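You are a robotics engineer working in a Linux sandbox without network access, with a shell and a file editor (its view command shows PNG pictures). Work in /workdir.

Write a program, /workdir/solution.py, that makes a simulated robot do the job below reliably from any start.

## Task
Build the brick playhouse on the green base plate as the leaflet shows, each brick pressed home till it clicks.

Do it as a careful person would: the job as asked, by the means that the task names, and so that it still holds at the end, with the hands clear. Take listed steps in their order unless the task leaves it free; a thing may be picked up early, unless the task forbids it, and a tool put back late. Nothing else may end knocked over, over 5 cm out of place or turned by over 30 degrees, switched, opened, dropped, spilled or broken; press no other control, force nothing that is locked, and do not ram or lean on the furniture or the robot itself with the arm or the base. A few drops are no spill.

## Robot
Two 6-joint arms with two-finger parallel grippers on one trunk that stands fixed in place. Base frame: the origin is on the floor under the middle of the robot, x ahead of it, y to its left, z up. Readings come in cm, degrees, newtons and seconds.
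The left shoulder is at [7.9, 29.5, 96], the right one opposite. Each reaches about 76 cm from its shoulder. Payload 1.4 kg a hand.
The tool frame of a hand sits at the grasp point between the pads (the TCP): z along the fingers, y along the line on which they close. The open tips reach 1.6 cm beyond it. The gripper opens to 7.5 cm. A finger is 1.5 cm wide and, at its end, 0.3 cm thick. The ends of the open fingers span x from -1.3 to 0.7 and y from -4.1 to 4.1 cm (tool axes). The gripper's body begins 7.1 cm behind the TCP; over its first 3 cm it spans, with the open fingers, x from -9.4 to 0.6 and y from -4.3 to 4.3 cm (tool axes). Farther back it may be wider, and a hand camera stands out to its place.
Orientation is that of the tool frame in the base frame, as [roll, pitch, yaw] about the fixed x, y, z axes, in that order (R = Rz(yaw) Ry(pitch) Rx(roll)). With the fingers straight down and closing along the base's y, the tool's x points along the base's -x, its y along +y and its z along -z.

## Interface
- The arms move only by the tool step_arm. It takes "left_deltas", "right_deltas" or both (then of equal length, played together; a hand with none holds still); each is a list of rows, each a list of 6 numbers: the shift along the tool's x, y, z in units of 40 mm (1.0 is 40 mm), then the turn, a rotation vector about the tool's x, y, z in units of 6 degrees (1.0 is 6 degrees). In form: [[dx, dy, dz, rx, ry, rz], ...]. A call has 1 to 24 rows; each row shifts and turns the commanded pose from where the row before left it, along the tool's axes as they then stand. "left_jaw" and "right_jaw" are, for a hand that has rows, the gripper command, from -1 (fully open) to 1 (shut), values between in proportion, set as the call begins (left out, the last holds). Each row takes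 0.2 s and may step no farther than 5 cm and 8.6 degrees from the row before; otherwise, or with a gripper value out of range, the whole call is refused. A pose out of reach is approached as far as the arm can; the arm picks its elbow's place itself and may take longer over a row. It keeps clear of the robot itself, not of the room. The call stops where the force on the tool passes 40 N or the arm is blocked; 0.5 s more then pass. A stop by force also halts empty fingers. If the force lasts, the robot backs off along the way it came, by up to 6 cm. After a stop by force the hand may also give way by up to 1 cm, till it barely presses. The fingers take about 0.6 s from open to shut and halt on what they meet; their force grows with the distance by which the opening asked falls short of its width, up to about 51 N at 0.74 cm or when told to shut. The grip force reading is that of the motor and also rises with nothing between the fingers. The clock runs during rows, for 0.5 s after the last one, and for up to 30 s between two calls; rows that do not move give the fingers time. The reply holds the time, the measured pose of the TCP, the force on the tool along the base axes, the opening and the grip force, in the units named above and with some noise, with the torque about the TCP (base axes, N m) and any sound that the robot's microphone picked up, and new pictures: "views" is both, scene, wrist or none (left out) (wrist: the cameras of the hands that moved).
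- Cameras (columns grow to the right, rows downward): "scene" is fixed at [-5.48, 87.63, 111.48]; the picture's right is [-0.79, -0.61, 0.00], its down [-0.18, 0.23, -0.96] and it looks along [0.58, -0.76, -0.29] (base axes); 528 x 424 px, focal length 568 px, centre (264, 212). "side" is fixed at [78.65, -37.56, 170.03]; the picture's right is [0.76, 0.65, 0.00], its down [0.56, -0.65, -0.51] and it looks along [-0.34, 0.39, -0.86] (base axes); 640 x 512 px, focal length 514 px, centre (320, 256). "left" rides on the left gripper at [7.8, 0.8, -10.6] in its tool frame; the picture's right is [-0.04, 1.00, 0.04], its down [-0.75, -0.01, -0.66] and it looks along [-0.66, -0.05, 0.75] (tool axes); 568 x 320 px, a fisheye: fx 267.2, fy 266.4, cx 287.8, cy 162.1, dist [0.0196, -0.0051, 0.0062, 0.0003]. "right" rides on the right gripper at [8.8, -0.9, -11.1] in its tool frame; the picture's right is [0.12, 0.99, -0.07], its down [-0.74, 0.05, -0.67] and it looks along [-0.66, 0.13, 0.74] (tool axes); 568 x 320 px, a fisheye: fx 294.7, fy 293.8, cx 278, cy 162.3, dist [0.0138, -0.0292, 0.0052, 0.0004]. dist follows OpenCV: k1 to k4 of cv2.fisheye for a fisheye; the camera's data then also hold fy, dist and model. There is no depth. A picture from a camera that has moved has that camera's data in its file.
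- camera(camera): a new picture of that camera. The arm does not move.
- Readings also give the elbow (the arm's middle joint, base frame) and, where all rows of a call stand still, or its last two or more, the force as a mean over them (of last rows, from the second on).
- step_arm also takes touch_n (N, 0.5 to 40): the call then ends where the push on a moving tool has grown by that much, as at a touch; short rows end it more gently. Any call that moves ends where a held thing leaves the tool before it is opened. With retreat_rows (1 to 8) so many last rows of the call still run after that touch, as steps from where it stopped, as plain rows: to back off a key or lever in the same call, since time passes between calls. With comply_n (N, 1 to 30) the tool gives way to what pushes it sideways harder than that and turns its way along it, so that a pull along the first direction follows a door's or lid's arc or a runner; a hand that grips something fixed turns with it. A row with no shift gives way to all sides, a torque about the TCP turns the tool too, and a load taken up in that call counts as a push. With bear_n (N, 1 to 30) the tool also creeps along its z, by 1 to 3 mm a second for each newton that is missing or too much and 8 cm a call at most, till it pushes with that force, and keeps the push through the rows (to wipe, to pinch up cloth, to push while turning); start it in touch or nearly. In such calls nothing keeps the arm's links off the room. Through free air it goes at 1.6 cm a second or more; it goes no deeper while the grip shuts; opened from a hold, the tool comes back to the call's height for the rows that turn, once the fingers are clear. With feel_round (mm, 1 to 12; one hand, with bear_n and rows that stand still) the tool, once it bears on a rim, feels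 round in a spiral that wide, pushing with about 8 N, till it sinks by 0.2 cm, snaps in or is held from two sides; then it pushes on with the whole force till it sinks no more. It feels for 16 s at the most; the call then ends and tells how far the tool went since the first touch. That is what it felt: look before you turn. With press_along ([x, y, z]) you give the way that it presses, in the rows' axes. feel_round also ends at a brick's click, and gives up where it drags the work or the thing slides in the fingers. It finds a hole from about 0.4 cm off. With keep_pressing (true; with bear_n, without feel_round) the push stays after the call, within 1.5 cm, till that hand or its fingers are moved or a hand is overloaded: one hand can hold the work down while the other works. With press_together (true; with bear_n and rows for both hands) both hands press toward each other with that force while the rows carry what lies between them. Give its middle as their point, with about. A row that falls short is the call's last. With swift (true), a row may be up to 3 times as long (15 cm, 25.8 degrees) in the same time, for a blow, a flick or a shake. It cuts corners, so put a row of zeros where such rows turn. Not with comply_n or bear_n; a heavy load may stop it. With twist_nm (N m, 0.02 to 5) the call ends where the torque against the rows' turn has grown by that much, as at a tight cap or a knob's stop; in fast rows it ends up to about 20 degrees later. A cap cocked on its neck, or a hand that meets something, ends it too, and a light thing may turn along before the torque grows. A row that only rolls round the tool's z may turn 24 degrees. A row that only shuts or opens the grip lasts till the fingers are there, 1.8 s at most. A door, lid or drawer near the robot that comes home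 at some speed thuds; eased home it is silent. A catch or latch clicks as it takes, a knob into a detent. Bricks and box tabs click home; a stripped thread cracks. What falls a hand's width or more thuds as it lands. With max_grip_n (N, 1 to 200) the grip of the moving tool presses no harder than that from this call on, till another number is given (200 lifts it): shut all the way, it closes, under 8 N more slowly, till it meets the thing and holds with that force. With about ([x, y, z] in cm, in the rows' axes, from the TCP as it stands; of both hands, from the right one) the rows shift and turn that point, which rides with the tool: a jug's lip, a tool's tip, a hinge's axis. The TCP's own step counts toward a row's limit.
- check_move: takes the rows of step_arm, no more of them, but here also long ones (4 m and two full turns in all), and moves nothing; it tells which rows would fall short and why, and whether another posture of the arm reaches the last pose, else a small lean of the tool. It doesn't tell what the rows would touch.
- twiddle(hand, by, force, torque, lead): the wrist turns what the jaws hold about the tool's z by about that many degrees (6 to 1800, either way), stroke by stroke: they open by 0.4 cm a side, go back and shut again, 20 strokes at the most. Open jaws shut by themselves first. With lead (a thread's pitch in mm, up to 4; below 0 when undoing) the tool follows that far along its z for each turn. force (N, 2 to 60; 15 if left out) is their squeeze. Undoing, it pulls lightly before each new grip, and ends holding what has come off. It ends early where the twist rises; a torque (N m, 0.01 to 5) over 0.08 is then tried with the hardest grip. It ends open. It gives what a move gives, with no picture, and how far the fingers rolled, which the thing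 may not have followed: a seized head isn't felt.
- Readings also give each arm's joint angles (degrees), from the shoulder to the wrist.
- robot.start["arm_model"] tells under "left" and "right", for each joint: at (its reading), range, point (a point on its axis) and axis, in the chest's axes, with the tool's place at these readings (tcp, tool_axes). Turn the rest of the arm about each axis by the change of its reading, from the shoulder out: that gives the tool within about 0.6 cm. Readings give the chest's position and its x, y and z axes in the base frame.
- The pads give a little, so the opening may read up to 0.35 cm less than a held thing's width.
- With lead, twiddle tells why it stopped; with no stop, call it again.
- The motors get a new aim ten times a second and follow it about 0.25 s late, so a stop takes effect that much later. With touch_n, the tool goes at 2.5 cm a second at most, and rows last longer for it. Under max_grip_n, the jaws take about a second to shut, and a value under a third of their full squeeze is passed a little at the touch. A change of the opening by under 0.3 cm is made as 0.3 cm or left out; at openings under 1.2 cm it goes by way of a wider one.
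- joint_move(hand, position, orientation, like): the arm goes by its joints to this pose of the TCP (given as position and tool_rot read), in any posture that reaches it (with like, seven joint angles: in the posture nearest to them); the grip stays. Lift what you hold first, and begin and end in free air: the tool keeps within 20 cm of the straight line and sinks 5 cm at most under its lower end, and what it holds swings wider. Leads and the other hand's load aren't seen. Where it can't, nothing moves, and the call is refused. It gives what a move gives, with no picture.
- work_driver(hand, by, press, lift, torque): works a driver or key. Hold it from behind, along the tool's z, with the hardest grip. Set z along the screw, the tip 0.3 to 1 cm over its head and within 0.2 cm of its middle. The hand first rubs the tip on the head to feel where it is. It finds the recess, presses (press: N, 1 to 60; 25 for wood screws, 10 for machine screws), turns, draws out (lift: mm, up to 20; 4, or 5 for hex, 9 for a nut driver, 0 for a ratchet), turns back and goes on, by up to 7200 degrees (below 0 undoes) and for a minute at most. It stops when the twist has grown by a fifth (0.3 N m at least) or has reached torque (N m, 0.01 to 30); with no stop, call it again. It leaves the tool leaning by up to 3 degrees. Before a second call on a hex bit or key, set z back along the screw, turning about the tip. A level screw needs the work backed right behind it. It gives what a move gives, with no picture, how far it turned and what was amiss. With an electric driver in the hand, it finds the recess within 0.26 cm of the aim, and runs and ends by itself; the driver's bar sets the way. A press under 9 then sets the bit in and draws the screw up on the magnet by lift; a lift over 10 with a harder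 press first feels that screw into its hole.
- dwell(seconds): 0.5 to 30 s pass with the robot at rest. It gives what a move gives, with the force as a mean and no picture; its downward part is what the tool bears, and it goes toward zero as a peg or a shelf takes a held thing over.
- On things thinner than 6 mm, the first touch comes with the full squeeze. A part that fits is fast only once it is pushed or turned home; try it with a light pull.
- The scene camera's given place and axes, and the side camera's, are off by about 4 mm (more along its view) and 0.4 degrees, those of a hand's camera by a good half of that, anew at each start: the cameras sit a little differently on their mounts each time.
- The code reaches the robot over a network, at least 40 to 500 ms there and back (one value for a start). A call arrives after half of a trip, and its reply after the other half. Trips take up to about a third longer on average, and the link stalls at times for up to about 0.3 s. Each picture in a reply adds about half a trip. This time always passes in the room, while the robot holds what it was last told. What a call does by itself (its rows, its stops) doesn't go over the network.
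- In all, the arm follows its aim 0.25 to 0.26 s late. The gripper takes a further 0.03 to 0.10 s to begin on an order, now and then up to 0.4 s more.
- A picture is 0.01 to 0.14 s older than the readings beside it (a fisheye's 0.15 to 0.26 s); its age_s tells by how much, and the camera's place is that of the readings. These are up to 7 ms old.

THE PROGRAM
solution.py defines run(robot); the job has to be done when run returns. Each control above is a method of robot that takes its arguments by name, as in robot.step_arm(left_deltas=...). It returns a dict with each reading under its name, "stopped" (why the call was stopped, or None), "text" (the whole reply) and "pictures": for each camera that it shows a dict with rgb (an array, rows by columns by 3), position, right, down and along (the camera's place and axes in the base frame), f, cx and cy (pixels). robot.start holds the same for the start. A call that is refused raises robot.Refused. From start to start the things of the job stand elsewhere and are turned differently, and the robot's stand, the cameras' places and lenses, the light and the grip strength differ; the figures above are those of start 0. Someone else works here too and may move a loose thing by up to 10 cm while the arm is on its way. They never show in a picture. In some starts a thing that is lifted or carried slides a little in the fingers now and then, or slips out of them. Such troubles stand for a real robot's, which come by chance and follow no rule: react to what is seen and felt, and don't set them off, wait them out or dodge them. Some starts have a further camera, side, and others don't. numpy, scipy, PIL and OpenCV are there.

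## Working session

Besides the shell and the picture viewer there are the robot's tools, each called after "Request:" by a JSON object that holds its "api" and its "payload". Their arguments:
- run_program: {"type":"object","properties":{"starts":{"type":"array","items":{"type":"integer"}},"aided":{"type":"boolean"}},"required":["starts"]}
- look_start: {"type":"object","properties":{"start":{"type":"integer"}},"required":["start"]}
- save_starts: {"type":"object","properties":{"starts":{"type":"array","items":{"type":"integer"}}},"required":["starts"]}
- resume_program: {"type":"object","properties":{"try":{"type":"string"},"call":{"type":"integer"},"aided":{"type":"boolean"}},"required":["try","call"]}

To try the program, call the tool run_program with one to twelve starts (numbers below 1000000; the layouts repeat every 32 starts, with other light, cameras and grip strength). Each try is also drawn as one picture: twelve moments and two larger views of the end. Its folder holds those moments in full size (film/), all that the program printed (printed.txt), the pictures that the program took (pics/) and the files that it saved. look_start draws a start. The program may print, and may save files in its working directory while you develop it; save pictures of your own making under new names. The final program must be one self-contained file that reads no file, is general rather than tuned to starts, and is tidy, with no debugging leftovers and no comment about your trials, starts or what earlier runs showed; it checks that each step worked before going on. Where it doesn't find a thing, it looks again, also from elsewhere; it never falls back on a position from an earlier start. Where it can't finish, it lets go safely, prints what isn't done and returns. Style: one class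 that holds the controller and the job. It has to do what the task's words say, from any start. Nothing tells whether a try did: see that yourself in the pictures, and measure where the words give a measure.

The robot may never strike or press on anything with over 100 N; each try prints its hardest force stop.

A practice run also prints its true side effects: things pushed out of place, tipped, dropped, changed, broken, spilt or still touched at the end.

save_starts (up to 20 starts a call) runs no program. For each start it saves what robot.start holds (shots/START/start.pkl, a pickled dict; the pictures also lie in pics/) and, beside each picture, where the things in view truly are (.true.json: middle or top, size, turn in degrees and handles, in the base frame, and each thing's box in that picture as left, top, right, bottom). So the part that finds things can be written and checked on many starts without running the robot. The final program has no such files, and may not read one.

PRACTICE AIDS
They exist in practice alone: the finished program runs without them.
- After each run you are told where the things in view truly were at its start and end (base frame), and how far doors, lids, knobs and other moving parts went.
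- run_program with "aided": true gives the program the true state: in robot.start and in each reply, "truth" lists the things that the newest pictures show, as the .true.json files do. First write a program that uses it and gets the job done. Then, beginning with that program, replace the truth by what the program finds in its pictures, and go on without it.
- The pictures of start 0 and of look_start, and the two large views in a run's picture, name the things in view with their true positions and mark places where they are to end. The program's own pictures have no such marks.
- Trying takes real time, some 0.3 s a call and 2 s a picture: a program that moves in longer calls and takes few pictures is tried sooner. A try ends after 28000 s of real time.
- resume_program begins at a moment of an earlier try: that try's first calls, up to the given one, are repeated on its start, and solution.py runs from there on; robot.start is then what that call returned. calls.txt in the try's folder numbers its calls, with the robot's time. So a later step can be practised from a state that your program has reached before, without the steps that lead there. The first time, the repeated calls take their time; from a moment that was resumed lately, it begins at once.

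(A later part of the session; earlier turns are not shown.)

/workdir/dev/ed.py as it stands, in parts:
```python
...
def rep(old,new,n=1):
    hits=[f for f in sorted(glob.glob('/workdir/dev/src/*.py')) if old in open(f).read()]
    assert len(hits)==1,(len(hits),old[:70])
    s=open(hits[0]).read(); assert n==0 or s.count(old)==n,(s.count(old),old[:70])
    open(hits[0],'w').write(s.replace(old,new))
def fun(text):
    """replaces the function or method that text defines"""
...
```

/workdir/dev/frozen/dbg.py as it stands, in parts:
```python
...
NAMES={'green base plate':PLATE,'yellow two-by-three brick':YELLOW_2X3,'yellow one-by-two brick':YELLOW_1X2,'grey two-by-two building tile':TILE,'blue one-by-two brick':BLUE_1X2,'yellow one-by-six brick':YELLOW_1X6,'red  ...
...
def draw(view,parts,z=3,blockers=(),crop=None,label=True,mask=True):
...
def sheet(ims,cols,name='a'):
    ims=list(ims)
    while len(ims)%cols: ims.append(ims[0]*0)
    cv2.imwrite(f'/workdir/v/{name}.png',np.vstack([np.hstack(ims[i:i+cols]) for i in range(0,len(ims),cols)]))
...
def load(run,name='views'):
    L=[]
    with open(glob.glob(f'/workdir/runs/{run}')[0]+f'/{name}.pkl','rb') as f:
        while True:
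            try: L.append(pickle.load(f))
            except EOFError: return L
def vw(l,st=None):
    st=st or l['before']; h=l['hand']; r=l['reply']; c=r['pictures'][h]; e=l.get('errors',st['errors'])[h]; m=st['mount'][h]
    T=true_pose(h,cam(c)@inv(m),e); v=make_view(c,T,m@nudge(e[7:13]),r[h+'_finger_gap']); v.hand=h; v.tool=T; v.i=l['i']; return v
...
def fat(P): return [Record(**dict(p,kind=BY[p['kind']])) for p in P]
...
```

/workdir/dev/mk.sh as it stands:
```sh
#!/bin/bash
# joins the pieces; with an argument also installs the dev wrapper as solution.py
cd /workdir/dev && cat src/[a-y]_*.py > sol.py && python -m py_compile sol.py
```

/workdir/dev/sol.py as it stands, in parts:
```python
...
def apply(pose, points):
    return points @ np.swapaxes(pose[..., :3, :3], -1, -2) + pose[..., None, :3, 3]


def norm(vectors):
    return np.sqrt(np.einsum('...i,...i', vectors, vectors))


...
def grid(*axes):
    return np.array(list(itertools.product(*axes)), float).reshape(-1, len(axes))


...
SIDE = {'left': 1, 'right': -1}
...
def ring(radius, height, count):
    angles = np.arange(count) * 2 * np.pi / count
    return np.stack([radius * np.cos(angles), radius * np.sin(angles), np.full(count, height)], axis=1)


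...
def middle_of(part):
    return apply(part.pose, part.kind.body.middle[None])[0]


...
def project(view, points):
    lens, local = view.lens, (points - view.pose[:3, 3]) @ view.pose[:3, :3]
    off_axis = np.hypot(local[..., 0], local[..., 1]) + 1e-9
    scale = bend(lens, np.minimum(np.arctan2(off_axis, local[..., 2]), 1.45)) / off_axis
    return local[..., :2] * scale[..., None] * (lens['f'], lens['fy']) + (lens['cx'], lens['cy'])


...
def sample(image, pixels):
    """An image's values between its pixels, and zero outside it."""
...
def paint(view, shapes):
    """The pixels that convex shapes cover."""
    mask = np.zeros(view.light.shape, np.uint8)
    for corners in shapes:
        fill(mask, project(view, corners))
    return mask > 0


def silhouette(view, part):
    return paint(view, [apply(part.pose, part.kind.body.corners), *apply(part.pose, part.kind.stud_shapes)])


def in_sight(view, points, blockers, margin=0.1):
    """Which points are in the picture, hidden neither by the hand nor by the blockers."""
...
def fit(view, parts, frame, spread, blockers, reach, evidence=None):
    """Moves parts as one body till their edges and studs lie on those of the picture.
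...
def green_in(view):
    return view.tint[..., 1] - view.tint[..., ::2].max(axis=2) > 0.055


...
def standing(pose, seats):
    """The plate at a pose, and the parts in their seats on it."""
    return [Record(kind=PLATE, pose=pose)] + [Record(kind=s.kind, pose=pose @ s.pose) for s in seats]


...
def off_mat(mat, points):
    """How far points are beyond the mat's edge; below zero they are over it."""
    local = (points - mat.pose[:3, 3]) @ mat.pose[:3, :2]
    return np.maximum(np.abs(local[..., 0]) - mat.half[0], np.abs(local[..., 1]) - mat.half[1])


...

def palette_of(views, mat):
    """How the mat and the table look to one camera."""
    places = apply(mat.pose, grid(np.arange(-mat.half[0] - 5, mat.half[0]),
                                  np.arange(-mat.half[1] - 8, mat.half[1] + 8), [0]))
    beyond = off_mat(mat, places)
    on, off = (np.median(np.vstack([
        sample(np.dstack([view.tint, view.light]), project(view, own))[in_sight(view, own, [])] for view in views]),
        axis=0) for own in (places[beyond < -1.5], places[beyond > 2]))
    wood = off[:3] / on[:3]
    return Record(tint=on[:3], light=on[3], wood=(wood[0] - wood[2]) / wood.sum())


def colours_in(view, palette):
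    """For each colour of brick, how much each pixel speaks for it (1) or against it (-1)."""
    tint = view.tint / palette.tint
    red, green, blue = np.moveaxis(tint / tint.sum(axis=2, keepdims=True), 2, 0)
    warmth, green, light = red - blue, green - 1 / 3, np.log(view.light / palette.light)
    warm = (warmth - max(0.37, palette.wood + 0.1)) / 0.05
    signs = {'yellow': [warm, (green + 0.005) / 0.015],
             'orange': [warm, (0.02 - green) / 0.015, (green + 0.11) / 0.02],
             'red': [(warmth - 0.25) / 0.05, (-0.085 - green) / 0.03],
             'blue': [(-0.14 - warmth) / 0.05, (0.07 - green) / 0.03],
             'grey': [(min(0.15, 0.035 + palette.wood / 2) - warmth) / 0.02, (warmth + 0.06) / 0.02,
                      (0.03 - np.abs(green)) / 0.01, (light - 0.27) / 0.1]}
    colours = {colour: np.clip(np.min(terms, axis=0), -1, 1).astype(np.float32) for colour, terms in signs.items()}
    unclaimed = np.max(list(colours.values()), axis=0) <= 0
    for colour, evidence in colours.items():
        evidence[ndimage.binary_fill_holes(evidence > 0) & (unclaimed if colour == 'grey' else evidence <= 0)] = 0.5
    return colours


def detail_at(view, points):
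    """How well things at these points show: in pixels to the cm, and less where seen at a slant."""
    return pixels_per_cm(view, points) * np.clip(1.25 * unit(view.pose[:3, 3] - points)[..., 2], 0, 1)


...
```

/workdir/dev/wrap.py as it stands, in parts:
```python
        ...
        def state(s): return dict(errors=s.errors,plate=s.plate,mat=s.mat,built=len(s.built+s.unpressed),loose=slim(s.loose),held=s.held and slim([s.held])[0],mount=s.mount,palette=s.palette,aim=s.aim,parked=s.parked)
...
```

View /workdir/v/a.png

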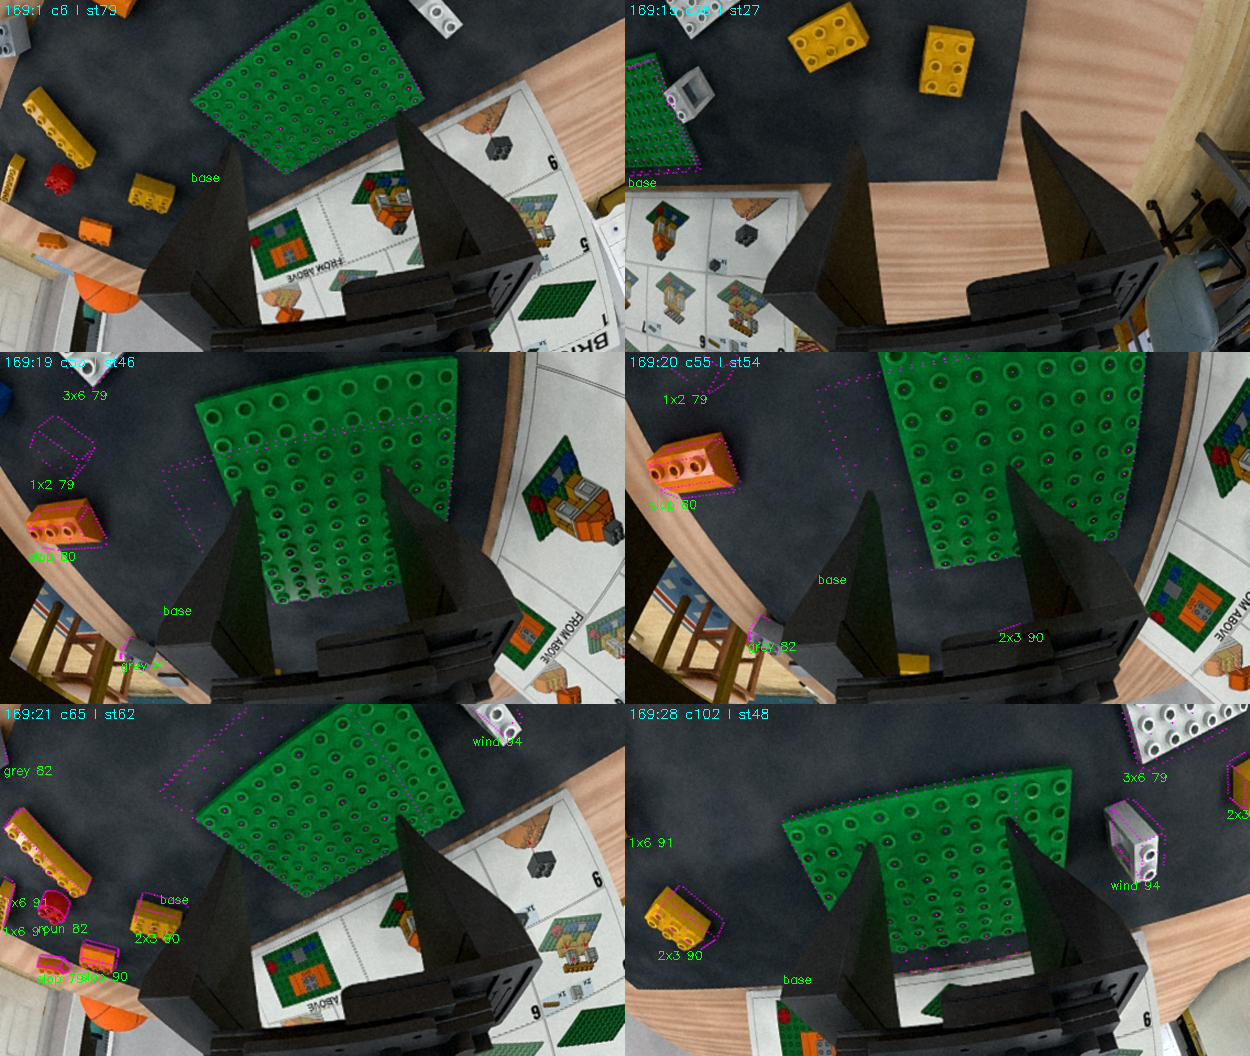

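```bash
cd /workdir/dev; cat src/c_vision.py
```

```text
# ---------------------------------------------------------------- pictures

def make_view(lens, tool, mount, gap):
    """A picture of a hand's camera, which sits at mount in the tool frame."""
    rgb = lens['rgb'].astype(np.float32)
    smooth = cv2.GaussianBlur(rgb, (0, 0), 0.9) + 12
    light = smooth.sum(axis=2)
    view = Record(lens=lens, tool=tool, pose=tool @ mount, rgb=cv2.GaussianBlur(rgb, (0, 0), 0.6),
                  shade=np.log(rgb.sum(axis=2) + 30), light=light, tint=smooth / light[..., None])
    view.open = past_hand(view, gap)
    return view


def past_hand(view, gap):
    """The pixels that show neither the robot, with its fingers that far apart, nor the lens's dim rim."""
    shapes = finger_shapes(gap) + [PALM]
    hand = paint(view, [apply(view.tool, np.vstack([s, (s + s[:, None]).reshape(-1, 3) / 2])) for s in shapes])
    rows, columns = np.indices(hand.shape)
    hand |= np.hypot(columns - view.lens['cx'], rows - view.lens['cy']) > 1.05 * view.lens['f']
    below = on_level(view, np.dstack([columns, rows]).reshape(-1, 2), BEAM.corners[:, 2].min() - 4)
    hand |= behind(BEAM, below, view.pose[:3, 3], 0).reshape(hand.shape)
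    return ndimage.binary_erosion(~hand, iterations=3)


def bend(lens, angle):
    return angle * np.polyval([*lens['dist'][::-1], 1], angle ** 2)


def project(view, points):
    lens, local = view.lens, (points - view.pose[:3, 3]) @ view.pose[:3, :3]
    off_axis = np.hypot(local[..., 0], local[..., 1]) + 1e-9
    scale = bend(lens, np.minimum(np.arctan2(off_axis, local[..., 2]), 1.45)) / off_axis
    return local[..., :2] * scale[..., None] * (lens['f'], lens['fy']) + (lens['cx'], lens['cy'])


def rays(view, pixels):
    lens, angles = view.lens, np.linspace(0, 1.45, 100)
    flat = (np.asarray(pixels, float) - (lens['cx'], lens['cy'])) / (lens['f'], lens['fy'])
    angle = np.interp(norm(flat), bend(lens, angles), angles)[..., None]
    return np.concatenate([unit(flat) * np.sin(angle), np.cos(angle)], axis=-1) @ view.pose[:3, :3].T


def on_level(view, pixels, height):
    """Where the rays through pixels meet a level plane."""
    ray, eye = rays(view, pixels), view.pose[:3, 3]
    return eye + ray * (height - eye[2]) / np.minimum(ray[..., 2:], -0.02)


def pixels_per_cm(view, points):
    return view.lens['f'] / norm(points - view.pose[:3, 3])


def sample(image, pixels):
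    """An image's values between its pixels, and zero outside it."""
    if not pixels.size:
        return np.zeros(pixels.shape[:-1] + image.shape[2:], np.float32)
    places = pixels.reshape(-1, pixels.shape[-2], 2).astype(np.float32)
    values = cv2.remap(image, places, None, cv2.INTER_LINEAR)
    return values.reshape(pixels.shape[:-1] + image.shape[2:])


def fill(mask, pixels):
    cv2.fillConvexPoly(mask, cv2.convexHull(np.rint(pixels * 8).astype(np.int32)), 1, shift=3)
    return mask


def paint(view, shapes):
    """The pixels that convex shapes cover."""
    mask = np.zeros(view.light.shape, np.uint8)
    for corners in shapes:
        fill(mask, project(view, corners))
    return mask > 0


def silhouette(view, part):
    return paint(view, [apply(part.pose, part.kind.body.corners), *apply(part.pose, part.kind.stud_shapes)])


def in_sight(view, points, blockers, margin=0.1):
    """Which points are in the picture, hidden neither by the hand nor by the blockers."""
    eye, seen = view.pose[:3, 3], sample(view.open.view(np.uint8), project(view, points)) > 0
    if seen.any():
        centre = points.mean(axis=0)
        spread = norm(points - centre).max()
        for part in blockers:
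            if norm(np.cross(middle_of(part) - eye, unit(centre - eye))) < spread + part.kind.hull.radius:
                local = apply(inv(part.pose), np.vstack([points, eye]))
                seen &= ~behind(part.kind.hull, local[:-1], local[-1], margin)
    return seen


# ---------------------------------------------------------------- fitting parts to a picture

def visible_features(view, part, blockers):
    """A part's edge points with their directions and which of them outline it, and its stud tops."""
    kind, eye = part.kind, (inv(part.pose) @ view.pose)[:3, 3]
    points, along, first, second = np.moveaxis(kind.edges, 1, 0)
    to_eye = unit(eye - points)
    least, most = np.sort([(first * to_eye).sum(axis=1), (second * to_eye).sum(axis=1)], axis=0)
    outline = (least <= 0) & (most > 0)
    keep = outline | (least > 0.15) & ((first * second).sum(axis=1) < 0.9)
    along = along * np.sign((np.cross(along, first + second) * to_eye).sum(axis=1, keepdims=True))
    studs = kind.studs[unit(eye - kind.studs)[:, 2] > 0.35]
    if len(kind.studs) and eye[2] > kind.size[2]:
        for height in kind.size[2] + STUD_HEIGHT * np.array([0.4, 1]):
            passing = points + to_eye * (height - points[:, 2:]) / to_eye[:, 2:]
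            keep &= norm((passing[:, None] - kind.studs)[..., :2]).min(axis=1) > STUD_RADIUS + 0.08
    points, along, studs = apply(part.pose, points[keep]), along[keep] @ part.pose[:3, :3].T, apply(part.pose, studs)
    seen, studs_seen = np.split(in_sight(view, np.vstack([points, studs]), blockers), [len(points)])
    return points[seen], along[seen], outline[keep][seen], studs[studs_seen]


def peak_shift(before, at, after):
    """Where a parabola through three values has its top."""
    return np.clip((after - before) / (2 * np.maximum(2 * at - before - after, 1e-6)), -1, 1)


def find_edges(view, points, along, outline, evidence, reach):
    """Across each edge point, the best change of colour: its direction, distance in pixels and strength.

    On an outline, a change is preferred that has the part's colour on its inner side only.
    """
    pixels = project(view, points)
    tangent = unit(project(view, points + 0.05 * along) - pixels)
    outward = tangent[:, ::-1] * (1, -1)
    steps = np.arange(-np.ceil(2 * reach) - 4, np.ceil(2 * reach) + 5) / 2
    lines = pixels[:, None] + steps[:, None] * outward[:, None]
    colours = sum(sample(view.rgb, lines[:, 2:-2] + aside * tangent[:, None]) for aside in (-1, 0, 1)) / 3
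    change = norm(colours[:, 2:] - colours[:, :-2])
    before, at, after = change[:, :-2], change[:, 1:-1], change[:, 2:]
    strength = at / (at + 2 + 0.035 * norm(colours[:, 2:-2])) * ((at >= before) & (at >= after))
    liking = strength ** 3 * np.exp(-0.5 * (steps[4:-4] / reach) ** 2)
    if evidence is not None:
        own = sample(evidence, lines)
        ending = (own[:, :-8] - own[:, 8:]) / 2
        liking *= np.where(outline[:, None], 3 ** ending, 3 ** -np.abs(ending))
    best = np.arange(len(at)), liking.argmax(axis=1)
    distance = steps[4:-4][best[1]] + peak_shift(before[best], at[best], after[best]) / 2
    return outward, distance, strength[best]


STUD_CELL = 0.08


def stud_pattern():
    """A hollow stud from above: a light ring round a dark hole."""
    radius = np.hypot(*np.mgrid[-6:7, -6:7]) * STUD_CELL
    light, dark = np.exp(-((radius - 0.37) / 0.07) ** 2), 1 / (1 + np.exp((radius - 0.25) / 0.03))
    return (light / light.sum() - dark / dark.sum()).astype(np.float32)


STUD_PATTERN = stud_pattern()


def find_studs(view, studs, axes, reach):
    """Within reach of each stud top, the best match: its offset in pixels and its strength."""
    if not len(studs):
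        return np.zeros((0, 2)), np.zeros(0)
    cells = int(np.ceil(reach / STUD_CELL))
    offsets = np.moveaxis(np.mgrid[-cells - 7:cells + 8, -cells - 7:cells + 8], 0, -1) * STUD_CELL
    patches = sample(view.shade, project(view, studs[:, None, None] + offsets @ axes))
    match = cv2.filter2D(np.vstack(patches), -1, STUD_PATTERN).reshape(patches.shape)
    index = np.arange(len(studs))
    u, v = np.add(np.divmod(match[:, 7:-7, 7:-7].reshape(len(studs), -1).argmax(axis=1), 2 * cells + 1), 7)
    at = match[index, u, v]
    before = np.stack([match[index, u - 1, v], match[index, u, v - 1]], axis=1)
    after = np.stack([match[index, u + 1, v], match[index, u, v + 1]], axis=1)
    found = studs + (offsets[u, v] + STUD_CELL * peak_shift(before, at[:, None], after)) @ axes
    strength = np.maximum(at, 0) * (at >= np.maximum(before, after).max(axis=1))
    return project(view, found) - project(view, studs), strength / (strength + 0.07)


def fit(view, parts, frame, spread, blockers, reach, evidence=None):
    """Moves parts as one body till their edges and studs lie on those of the picture.

    spread tells how far the six numbers of that motion, in frame, are in doubt. Gives the motion
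    and how well outlines, inner edges and studs agree afterwards, or None if too little is in sight.
    """
    features = [visible_features(view, part, [p for p in (*parts, *blockers) if p is not part])
                for part in parts]
    points, along, outline, studs = (np.concatenate(column) for column in zip(*features))
    if len(points) + len(studs) < 10:
        return None
    model, count = np.vstack([points, studs]), len(points)
    scale, step = np.median(pixels_per_cm(view, model)), np.zeros(6)
    prior = np.diag(1 / np.square(spread))
    for window in np.geomspace(max(reach * scale, 2.5), 1.5, 4 + int(2 * reach)):
        motions = frame @ nudge(step + 0.01 * np.eye(7, 6)) @ inv(frame)
        moved = apply(motions, model)
        pixels = project(view, moved)
        slopes = np.moveaxis(pixels[:6] - pixels[6], 0, -1) / 0.01
        normal, distance, edge_strength = find_edges(view, moved[6, :count], along @ motions[6, :3, :3].T,
                                                     outline, evidence, window)
        offset, stud_strength = find_studs(view, moved[6, count:], (motions[6] @ parts[0].pose)[:3, :2].T,
                                           np.clip(window / scale, 0.15, 0.55))
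        trust = np.where(outline, 1, 0.5 if window < 2 else 0.15) * edge_strength ** 2
        trust = np.concatenate([trust, np.repeat(stud_strength ** 2, 2) * (4 if window / scale < 0.6 else 0)])
        matrix = np.vstack([np.einsum('ni,nij->nj', normal, slopes[:count]), slopes[count:].reshape(-1, 6)])
        wanted = np.concatenate([distance, offset.ravel()]) + matrix @ step
        for tolerance in (window, window / 2, window / 4, window / 4):
            weighted = matrix.T * trust / (1 + ((wanted - matrix @ step) / tolerance) ** 2) / 0.5 ** 2
            step = np.linalg.solve(weighted @ matrix + prior, weighted @ wanted)
    misses = wanted - matrix @ step
    edges = edge_strength * np.exp(-0.5 * (misses[:count] / 0.7) ** 2)
    return Record(motion=frame @ nudge(step) @ inv(frame), step=step, outline=edges[outline], inner=edges[~outline],
                  studs=stud_strength * np.exp(-0.5 * (norm(misses[count:].reshape(-1, 2)) / max(0.9, scale / 16)) ** 2))
```

```bash
cd /workdir/dev; cat > /tmp/t2.py <<'E'
import sys; sys.path.insert(0,'/workdir/dev')
from dbg import *
ims=[]
for run,i in (('026_start169',19),('026_start191',19)):
    L=load(run); l=L[i]; v=vw(l); st=l['before']; pose=st['plate']; loose=fat(st['loose'])
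    print([(x['i'],x['hand'][0],int(x['studs']),x['plate'][:2,3].round(1).tolist()) for x in L[:i+1] if x['studs']])
    ev=(2*green_in(v)-1).astype(np.float32); reach=.55
    ims.append(draw(v,standing(pose,[]),1.1))
    for k in range(3):
        r=fit(v,standing(pose,[]),pose,(0.6, 0.6, 0.4, 1, 1, 3),loose,reach,ev); pose=r.motion@pose; reach=.45
        print(r.step,(r.studs>.25).sum(),len(r.studs),r.outline.mean())
    ims.append(draw(v,standing(pose,[]),1.1))
sheet(ims,2)
E
python /tmp/t2.py
```

```text
[(0, 'l', 55, [53.9, 6.4]), (1, 'l', 79, [54.1, 6.9]), (2, 'l', 76, [54.0, 6.6]), (3, 'l', 77, [54.0, 6.5]), (4, 'l', 73, [53.9, 6.5]), (5, 'r', 80, [54.1, 6.6]), (6, 'r', 79, [54.1, 6.8]), (7, 'r', 80, [54.1, 6.6]), (8, 'r', 78, [54.1, 6.7]), (9, 'r', 80, [53.9, 6.8]), (10, 'r', 73, [53.9, 6.8]), (11, 'r', 55, [53.9, 6.8]), (12, 'r', 32, [53.9, 6.8]), (13, 'l', 22, [53.9, 6.8]), (14, 'l', 60, [53.9, 6.8]), (15, 'l', 27, [53.9, 6.8]), (16, 'l', 50, [53.9, 6.8]), (17, 'l', 49, [53.9, 6.8]), (18, 'l', 49, [55.0, 4.6]), (19, 'l', 46, [51.9, 5.0])]
[ 0.18  0.31  0.11  0.14 -0.08 -0.06] 47 58 0.4372539632771871
[ 0.    0.    0.    0.01 -0.01  0.01] 46 58 0.4344106477759357
[ 0. -0. -0.  0. -0.  0.] 46 58 0.4339777254827493
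[(0, 'l', 52, [49.4, -4.5]), (1, 'l', 79, [50.0, -3.8]), (2, 'l', 76, [49.8, -4.2]), (3, 'l', 77, [49.7, -4.2]), (4, 'l', 76, [50.1, -4.1]), (5, 'r', 80, [50.0, -4.1]), (6, 'r', 76, [49.7, -4.1]), (7, 'r', 78, [49.9, -4.1]), (8, 'r', 77, [50.0, -4.3]), (9, 'r', 78, [49.8, -4.1]), (10, 'r', 48, [49.8, -4.1]), (11, 'r', 80, [49.8, -4.1]), (12, 'r', 60, [49.8, -4.1]), (13, 'l', 23, [49.8, -4.1]), (14, 'l', 35, [49.8, -4.1]), (16, 'l', 43, [49.4, -4.2]), (17, 'l', 47, [49.4, -4.2]), (19, 'r', 65, [54.3, -5.1])]
[-0.49  0.03 -0.02  0.06  0.19 -0.12] 40 69 0.16527136681557306
[-0.    0.   -0.    0.01  0.   -0.  ] 39 69 0.17071038226510668
[ 0.  0. -0.  0. -0. -0.] 39 69 0.17158747657820528
```

View /workdir/v/a.png

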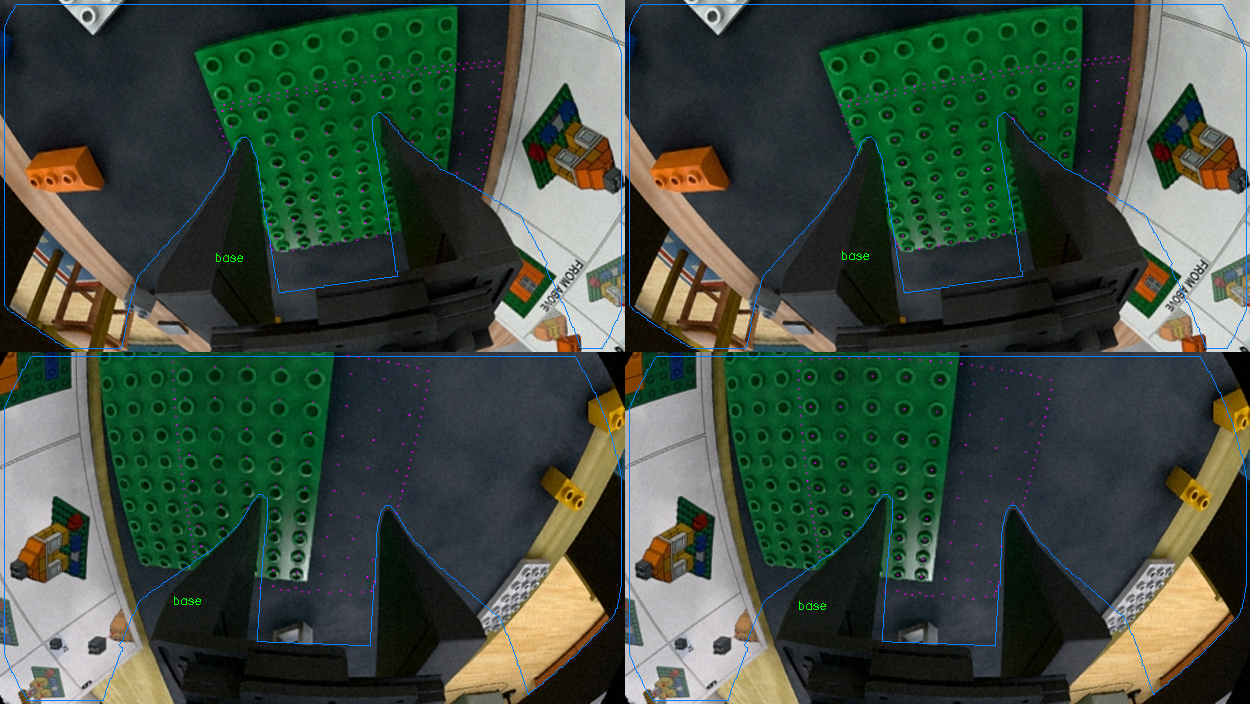

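```bash
cd /workdir/dev; cat > /tmp/t2.py <<'E'
import sys; sys.path.insert(0,'/workdir/dev')
from dbg import *
ims=[]
for run,i in (('026_start169',18),):
    L=load(run); l=L[i]; v=vw(l); st=l['before']; pose=st['plate']; loose=fat(st['loose'])
    print([[t['centre'],t['yaw']] for k in (17,18,19) for t in L[k]['reply']['truth'] if 'base' in t['name']])
    ev=(2*green_in(v)-1).astype(np.float32); reach=.55
    ims.append(draw(v,standing(pose,[]),1.1))
    for k in range(3):
        r=fit(v,standing(pose,[]),pose,(0.6, 0.6, 0.4, 1, 1, 3),loose,reach,ev); pose=r.motion@pose; reach=.45
        print(r.step,(r.studs>.25).sum(),len(r.studs),r.outline.mean())
    ims.append(draw(v,standing(l['plate'],[]),1.1))
sheet(ims,2)
E
python /tmp/t2.py
```

```text
[[[54.0, 6.8, 74.8], -91.0], [[54.0, 6.8, 74.8], -91.0], [[54.0, 6.8, 74.8], -91.0]]
[ 1.09  1.4  -1.3   6.88 -2.24  4.19] 11 45 0.22042558149285607
[ 0.34  0.14 -0.22  1.57 -2.67 -1.45] 10 47 0.26350757024651145
[-0.22 -0.27  0.44 -2.53 -0.16  0.55] 12 48 0.302679593631118
```

View /workdir/v/a.png

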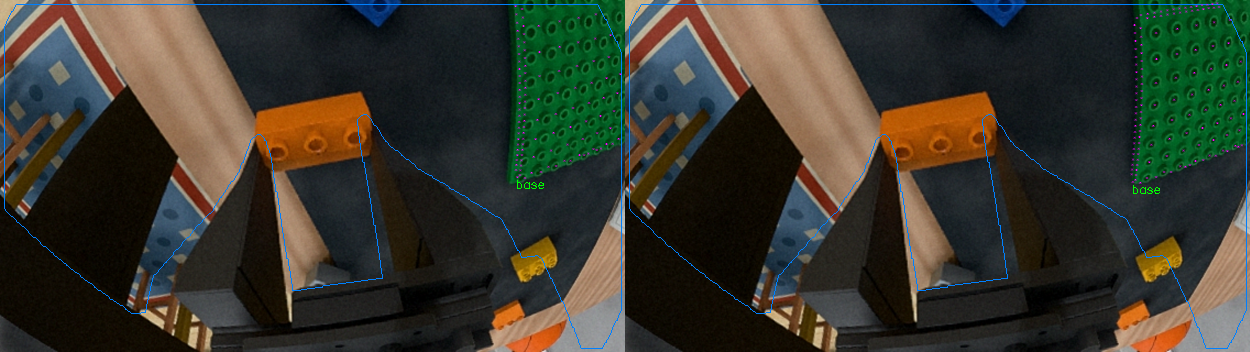

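```bash
cd /workdir/dev; cat ed.py | head -40; python ed.py arm_errors; cat > /tmp/t3.py <<'E'
import sys; sys.path.insert(0,'/workdir/dev')
from dbg import *
import os
def first(run,n):
    L=[]
    with open(f'/workdir/runs/{run}/views.pkl','rb') as f:
        for _ in range(n):
            try: L.append(pickle.load(f))
            except EOFError: break
    return L
for d in sorted(glob.glob('/workdir/runs/02[4-6]*')):
    r=os.path.basename(d); st=pickle.load(open(d+'/state.pkl','rb')); L=first(r,16); out=[]
    for h in SIDE:
        acc={}
        for l in L:
            if l['hand']!=h: continue
            l['errors']=st['errors']; v=vw(l,st); t=v.tint/st['palette'][h].tint; R,G,B=np.moveaxis(t/t.sum(2,keepdims=True),2,0)
            for tt in l['reply']['truth']:
                k=NAMES[tt['name']]
                if k.colour in('yellow','orange','red'):
                    c=np.array(tt['centre'],float)
                    if detail_at(v,c)<7: continue
                    m=paint(v,[c+ring(1.3,0.3,8)])&v.open&(R-B>.37)
                    if m.sum()>30: acc.setdefault(k.colour,[]).append(np.c_[((G-B)/(R-B+1e-6))[m],(G-1/3)[m],(R-B)[m]])
        s=h[0]+' wood %.2f'%st['palette'][h].wood
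        for c in('yellow','orange','red'):
            if c in acc: a=np.vstack(acc[c]); s+=' %s %d/%d/%d'%(c[0],*(100*np.percentile(a[:,0],(5,50,95))))+(' g%.3f w%.2f'%tuple(np.median(a[:,1:],axis=0)) if c=='yellow' else '')
        out.append(s)
    print(r[-3:],' | '.join(out))
E
python /tmp/t3.py | sed 's/0\././g'
```

```text
import sys,glob
def rep(old,new,n=1):
    hits=[f for f in sorted(glob.glob('/workdir/dev/src/*.py')) if old in open(f).read()]
    assert len(hits)==1,(len(hits),old[:70])
    s=open(hits[0]).read(); assert n==0 or s.count(old)==n,(s.count(old),old[:70])
    open(hits[0],'w').write(s.replace(old,new))
def fun(text):
    """replaces the function or method that text defines"""
    import re
    text=text.strip('\n')+'\n'; m=re.match(r'( *)def (\w+)\(',text); ind,name=m.groups()
    pat=re.compile(r'^%sdef %s\(.*?\n(?:(?:%s +.*|)\n)*'%(ind,name,ind),re.M)
    hits=[f for f in sorted(glob.glob('/workdir/dev/src/*.py')) if pat.search(open(f).read())]
    assert len(hits)==1,(name,hits)
    s=open(hits[0]).read(); m=pat.search(s); old=m.group(0); tail=old[len(old.rstrip('\n'))+1:]
    open(hits[0],'w').write(s[:m.start()]+text+tail+s[m.end():])
def show(*names):
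    import re
    s=''.join(open(f).read() for f in sorted(glob.glob('/workdir/dev/src/*.py')))
    for name in names:
        m=re.search(r'^( *)def %s\(.*?\n(?:(?:\1 +.*|)\n)*'%name,s,re.M); print(m.group(0).rstrip()+'\n')
if __name__=='__main__': show(*sys.argv[1:])
def arm_errors(sightings, guess):
    """The errors of both arms with which the plate, as sighted, lies level and keeps still unless touched."""
    hands, readings, mounts, plates, touches = (np.array([getattr(sighting, name) for sighting in sightings])
                                                for name in ('hand', 'reading', 'mount', 'plate', 'touches'))
    noise = np.maximum(norm(plates[:, :3, 3]) / 22, 1)[:, None]

    def misfit(numbers):
        poses = np.empty_like(plates)
        for hand, errors in zip(SIDE, numbers.reshape(2, -1)):
            own = hands == hand
            if own.any():
                poses[own] = true_pose(hand, readings[own], errors) @ mounts[own] @ nudge(errors[7:]) @ plates[own]
        moves = step_of(inv(poses) @ np.roll(poses, -1, axis=0))[:, [0, 1, 5]] / (0.1, 0.1, 0.3)
        level = np.c_[poses[:, :2, 2] / 0.003, (poses[:, 2, 3] - poses[:, 2, 3].mean()) / 0.08] / noise
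        moves = (moves / np.maximum(noise, np.roll(noise, -1)))[:-1][np.diff(touches) == 0]
        softened = [rows / np.sqrt(1 + norm(rows)[:, None] / 2) for rows in (moves, level)]
        return np.r_[np.vstack(softened).ravel(), numbers / np.tile(ERROR_SPREAD, 2)]

    best = least_squares(misfit, np.concatenate([guess[hand] for hand in SIDE]), max_nfev=25)
    return dict(zip(SIDE, best.x.reshape(2, -1)))

101 l wood .25 y 67/70/72 g.070 w.50 o 40/47/51 | r wood .22 y 63/68/69 g.060 w.49 o 39/46/49 r 10/15/17
102 l wood .21 y 61/64/65 g.051 w.52 | r wood .20 y 62/65/67 g.056 w.53 o 40/41/44
110 l wood .25 y 51/54/55 g.015 w.54 o 26/31/34 | r wood .24 y 51/54/55 g.016 w.53 o 29/32/34 r -10/-7/-5
113 l wood .26 y 54/58/61 g.029 w.55 o 35/36/36 | r wood .22 y 55/58/59 g.027 w.49 o 30/32/33 r -9/-8/-4
115 l wood .21 y 59/61/62 g.036 w.48 o 35/38/40 r 0/2/6 | r wood .20 y 50/53/54 g.010 w.45 o 24/29/30 r -17/-12/0
119 l wood .26 y 53/55/58 g.018 w.48 | r wood .26 y 58/62/63 g.045 w.55 o 36/41/43 r 4/8/9
125 l wood .24 y 56/59/60 g.030 w.51 o 32/37/38 | r wood .20 y 53/56/57 g.018 w.43 o 27/30/31 r -13/-11/-10
t99 l wood .21 y 58/60/61 g.039 w.56 r 3/6/7 | r wood .20 y 57/60/61 g.035 w.53 o 32/39/41 r 0/2/5
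128 l wood .23 y 56/58/60 g.032 w.55 | r wood .21 y 53/57/58 g.027 w.55 o 32/34/36 r -2/-1/16
129 l wood .21 y 60/63/64 g.039 w.45 o 38/41/44 | r wood .21 y 59/61/62 g.034 w.46 o 34/39/40 r 3/5/6
130 l wood .27 y 55/58/59 g.029 w.55 o 31/35/37 r 0/1/4 | r wood .28 y 55/58/60 g.032 w.54 o 35/39/39 r 0/3/5
132 l wood .26 y 53/56/57 g.022 w.53 o 27/31/34 | r wood .21 y 57/60/61 g.030 w.44 o 34/37/39 r -3/-1/12
135 l wood .23 y 53/56/57 g.021 w.48 | r wood .24 y 61/64/65 g.048 w.50 o 38/42/44
136 l wood .23 y 52/54/55 g.013 w.46 o 26/29/31 | r wood .23 y 51/54/61 g.013 w.48 o 25/28/34 r -12/-10/7
145 l wood .24 y 62/66/67 g.057 w.53 o 42/45/46 | r wood .24 y 56/59/60 g.036 w.56 o 36/39/41 r 3/8/11
146 l wood .18 y 56/60/62 g.036 w.53 o 34/36/44 r -7/-4/-3 | r wood .18 y 50/56/58 g.023 w.54 o 29/32/34
147 l wood .22 y 55/59/60 g.031 w.49 o 34/37/39 r -1/0/2 | r wood .22 y 50/53/55 g.013 w.49 o 29/30/31 r -11/-8/0
150 l wood .25 y 50/58/60 g.029 w.50 o 31/37/39 | r wood .25 y 56/60/61 g.035 w.51 o 35/38/41 r 0/2/3
154 l wood .20 y 57/63/65 g.047 w.52 o 40/43/44 r 1/3/8 | r wood .22 y 53/61/62 g.039 w.54 o 34/37/39 r 2/7/8
156 l wood .21 y 50/53/54 g.014 w.58 o 28/32/34 | r wood .19 y 49/53/54 g.011 w.56 o 26/29/31 r -13/-11/-9
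169 l wood .19 y 59/61/63 g.041 w.52 | r wood .18 y 60/63/64 g.045 w.51 o 36/40/42 r 2/4/5
170 l wood .22 y 66/70/71 g.070 w.51 | r wood .20 y 65/68/69 g.056 w.45 o 43/47/49 r 10/13/16
171 l wood .19 y 66/68/70 g.058 w.46 o 44/47/49 | r wood .20 y 63/66/67 g.058 w.52 r 8/11/12
173 l wood .24 y 49/54/55 g.015 w.53 o 30/31/31 | r wood .22 y 53/56/57 g.022 w.52 o 27/33/35 r -8/-6/-5
175 l wood .22 y 48/50/52 g.003 w.46 | r wood .27 y 45/50/51 g.001 w.54 o 21/26/29 r -16/-15/-13
176 l wood .24 y 66/69/70 g.067 w.51 | r wood .24 y 65/69/70 g.066 w.52 o 43/47/49 r 7/10/12
180 l wood .20 y 64/67/68 g.054 w.46 o 44/47/48 | r wood .19 y 63/66/67 g.052 w.47 o 43/45/46 r 8/10/12
184 l wood .23 y 47/49/50 g-.001 w.52 o 24/29/31 | r wood .28 y 45/49/50 g-.003 w.59 o 26/30/31 r -6/-5/-2
185 l wood .22 y 60/64/66 g.046 w.47 r 6/11/13 | r wood .21 y 61/65/67 g.049 w.46 o 40/45/47 r 7/11/14
187 l wood .25 y 51/55/56 g.021 w.56 | r wood .25 y 54/57/58 g.027 w.55 o 34/37/39 r 4/6/28
190 l wood .24 y 56/59/60 g.027 w.44 o 30/34/38 | r wood .20 y 59/61/62 g.033 w.42 r 0/1/2
191 l wood .23 y 60/63/64 g.047 w.54 r 4/8/11 | r wood .25 y 57/61/62 g.039 w.54 o 34/38/41 r 1/7/12
```

```bash
cd /workdir/dev; cat > /tmp/e1.py <<'E'
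import sys; sys.path.insert(0,'/workdir/dev')
from ed import *
fun('''
def palette_of(views, mat):
    """How the mat, the table and the yellow bricks look to one camera."""
    places = apply(mat.pose, grid(np.arange(-mat.half[0] - 5, mat.half[0], 0.6),
                                  np.arange(-mat.half[1] - 8, mat.half[1] + 8, 0.6), [0]))
    beyond = off_mat(mat, places)
    on, off = (np.vstack([sample(np.dstack([view.tint, view.light]), project(view, own))[in_sight(view, own, [])]
                          for view in views]) for own in (places[beyond < -1.5], places[beyond > 2]))
    *tint, light = np.median(on, axis=0)
    warmth, green = tones(on[:, :3], tint)
    # The hues of yellow, orange and red shift together; they keep their distances.
    hues, choices = (green / np.maximum(warmth, 0.1))[warmth > 0.38], np.linspace(-0.07, 0.2, 55)
    support = sum(np.sqrt(np.exp(-((hues - choices[:, None] + less) / 0.03) ** 2).sum(axis=1)) for less in (0, 0.15, 0.39))
    return Record(tint=tint, light=light, wood=np.median(tones(off[:, :3], tint)[0]), yellow=choices[support.argmax()])
''')
rep('''def palette_of(''','''def tones(tints, neutral):
    """How much warmer and how much greener some tints are than a neutral one."""
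    red, green, blue = np.moveaxis(tints / neutral / (tints / neutral).sum(axis=-1, keepdims=True), -1, 0)
    return red - blue, green - 1 / 3


def palette_of(''')
rep('''    tint = view.tint / palette.tint
    red, green, blue = np.moveaxis(tint / tint.sum(axis=2, keepdims=True), 2, 0)
    warmth, green, light = red - blue, green - 1 / 3, np.log(view.light / palette.light)
    warm = (warmth - max(0.37, palette.wood + 0.1)) / 0.05
    signs = {'yellow': [warm, (green + 0.005) / 0.015],
             'orange': [warm, (0.02 - green) / 0.015, (green + 0.11) / 0.02],
             'red': [(warmth - 0.25) / 0.05, (-0.085 - green) / 0.03],
''','''    (warmth, green), light = tones(view.tint, palette.tint), np.log(view.light / palette.light)
    warm, redder = (warmth - max(0.37, palette.wood + 0.1)) / 0.05, palette.yellow * warmth - green
    signs = {'yellow': [warm, (0.04 - redder) / 0.015],
             'orange': [warm, (redder - 0.025) / 0.015, (0.15 - redder) / 0.02],
             'red': [(warmth - 0.25) / 0.05, (redder - 0.12) / 0.03],
''')
E
python /tmp/e1.py; sh mk.sh; cat >> dbg.py <<'E'
def first(run,n):
    L=[]
    with open(f'/workdir/runs/{run}/views.pkl','rb') as f:
        for _ in range(n):
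            try: L.append(pickle.load(f))
            except EOFError: break
    return L
E
cat > /tmp/t3.py <<'E'
import sys; sys.path.insert(0,'/workdir/dev')
from dbg import *
import os
rows={}
for d in sorted(glob.glob('/workdir/runs/02[4-6]*')):
    r=os.path.basename(d); st=pickle.load(open(d+'/state.pkl','rb')); L=first(r,16); out=[]
    for h in SIDE:
        acc={}; V=[]
        for l in L:
            if l['hand']==h: l['errors']=st['errors']; V.append((l,vw(l,st)))
        pal=palette_of([v for l,v in V],st['mat'])
        rows.setdefault('mat',[]).append([*pal.tint,pal.tint[0]-pal.tint[2],pal.light/1000,pal.wood,pal.yellow])
        for l,v in V:
            W,G=tones(v.tint,pal.tint); Li=np.log(v.light/pal.light)
            for p in fat(st['loose'])+standing(st['plate'],[]):
                c=middle_of(p)
                if detail_at(v,c)<8: continue
                tt=[t for t in l['reply']['truth'] if norm(np.array(t['centre'])-c)<1.5]
                k=NAMES[tt[0]['name']] if tt else p.kind
                m=ndimage.binary_erosion(silhouette(v,p),iterations=6)&v.open
                if m.sum()>30: acc.setdefault(k.colour if k.colour!='grey' else k.name,[]).append(np.c_[W[m],G[m],Li[m],(pal.yellow*W-G)[m],(v.tint[...,1]-v.tint[...,::2].max(2))[m]])
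        for c in acc: a=np.vstack(acc[c]); rows.setdefault(c,[]).append([*np.median(a,axis=0),np.median(a[:,0])-pal.wood])
np.set_printoptions(precision=3)
for c,a in rows.items(): print(c,len(a),'min',np.min(a,0),'med',np.median(a,0),'max',np.max(a,0))
E
python /tmp/t3.py | sed 's/0\././g' | tr -s ' '
```

```text
mat 64 min [ .27 .322 .334 -.118 .14 .183 -.01 ] med [ .298 .341 .358 -.059 .177 .223 .06 ] max [ .326 .356 .389 -.008 .232 .283 .135]
yellow 63 min [ .425 -.002 .455 -.008 -.223 .2 ] med [ .519 .034 .657 -.003 -.138 .283] max [ .595 .073 .892 .005 -.038 .385]
blue 44 min [-.534 -.068 -.182 -.028 -.393 -.798] med [-.463 -.026 .265 -.002 -.296 -.685] max [-.005 .012 .458 .02 -.01 -.206]
green 64 min [-.224 .173 -.127 -.337 .143 -.46 ] med [-.116 .245 .043 -.256 .29 -.345] max [-.045 .334 .197 -.176 .434 -.259]
white window 51 min [ .038 -.011 .605 -.002 -.028 -.219] med [ .063 -.003 1.007 .007 -. -.16 ] max [ .098 .004 1.259 .015 .027 -.113]
dark grey 2x2 brick 41 min [ . -.013 .347 -.004 -.051 -.251] med [ .024 -.005 .614 .007 -.013 -.201] max [ .046 .004 .844 .016 .009 -.163]
white 3x6 plate 42 min [ .037 -.012 .992 .003 -.027 -.219] med [ .06 -.004 1.228 .008 .002 -.163] max [ .092 .001 1.372 .016 .024 -.129]
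orange 64 min [ .367 -.085 .304 .067 -.375 .171] med [ .548 -.045 .713 .078 -.278 .329] max [ .667 -. .993 .094 -.165 .432]
red 33 min [-.031 -.261 -.091 -. -.716 -.236] med [ .657 -.204 .155 .251 -.588 .443] max [ .794 -.002 .355 .283 -.035 .574]
grey tile 31 min [ .013 -.016 .14 -. -.043 -.263] med [ .027 -.006 .851 .008 -.007 -.189] max [ .064 .001 1.159 .017 .012 -.149]
```

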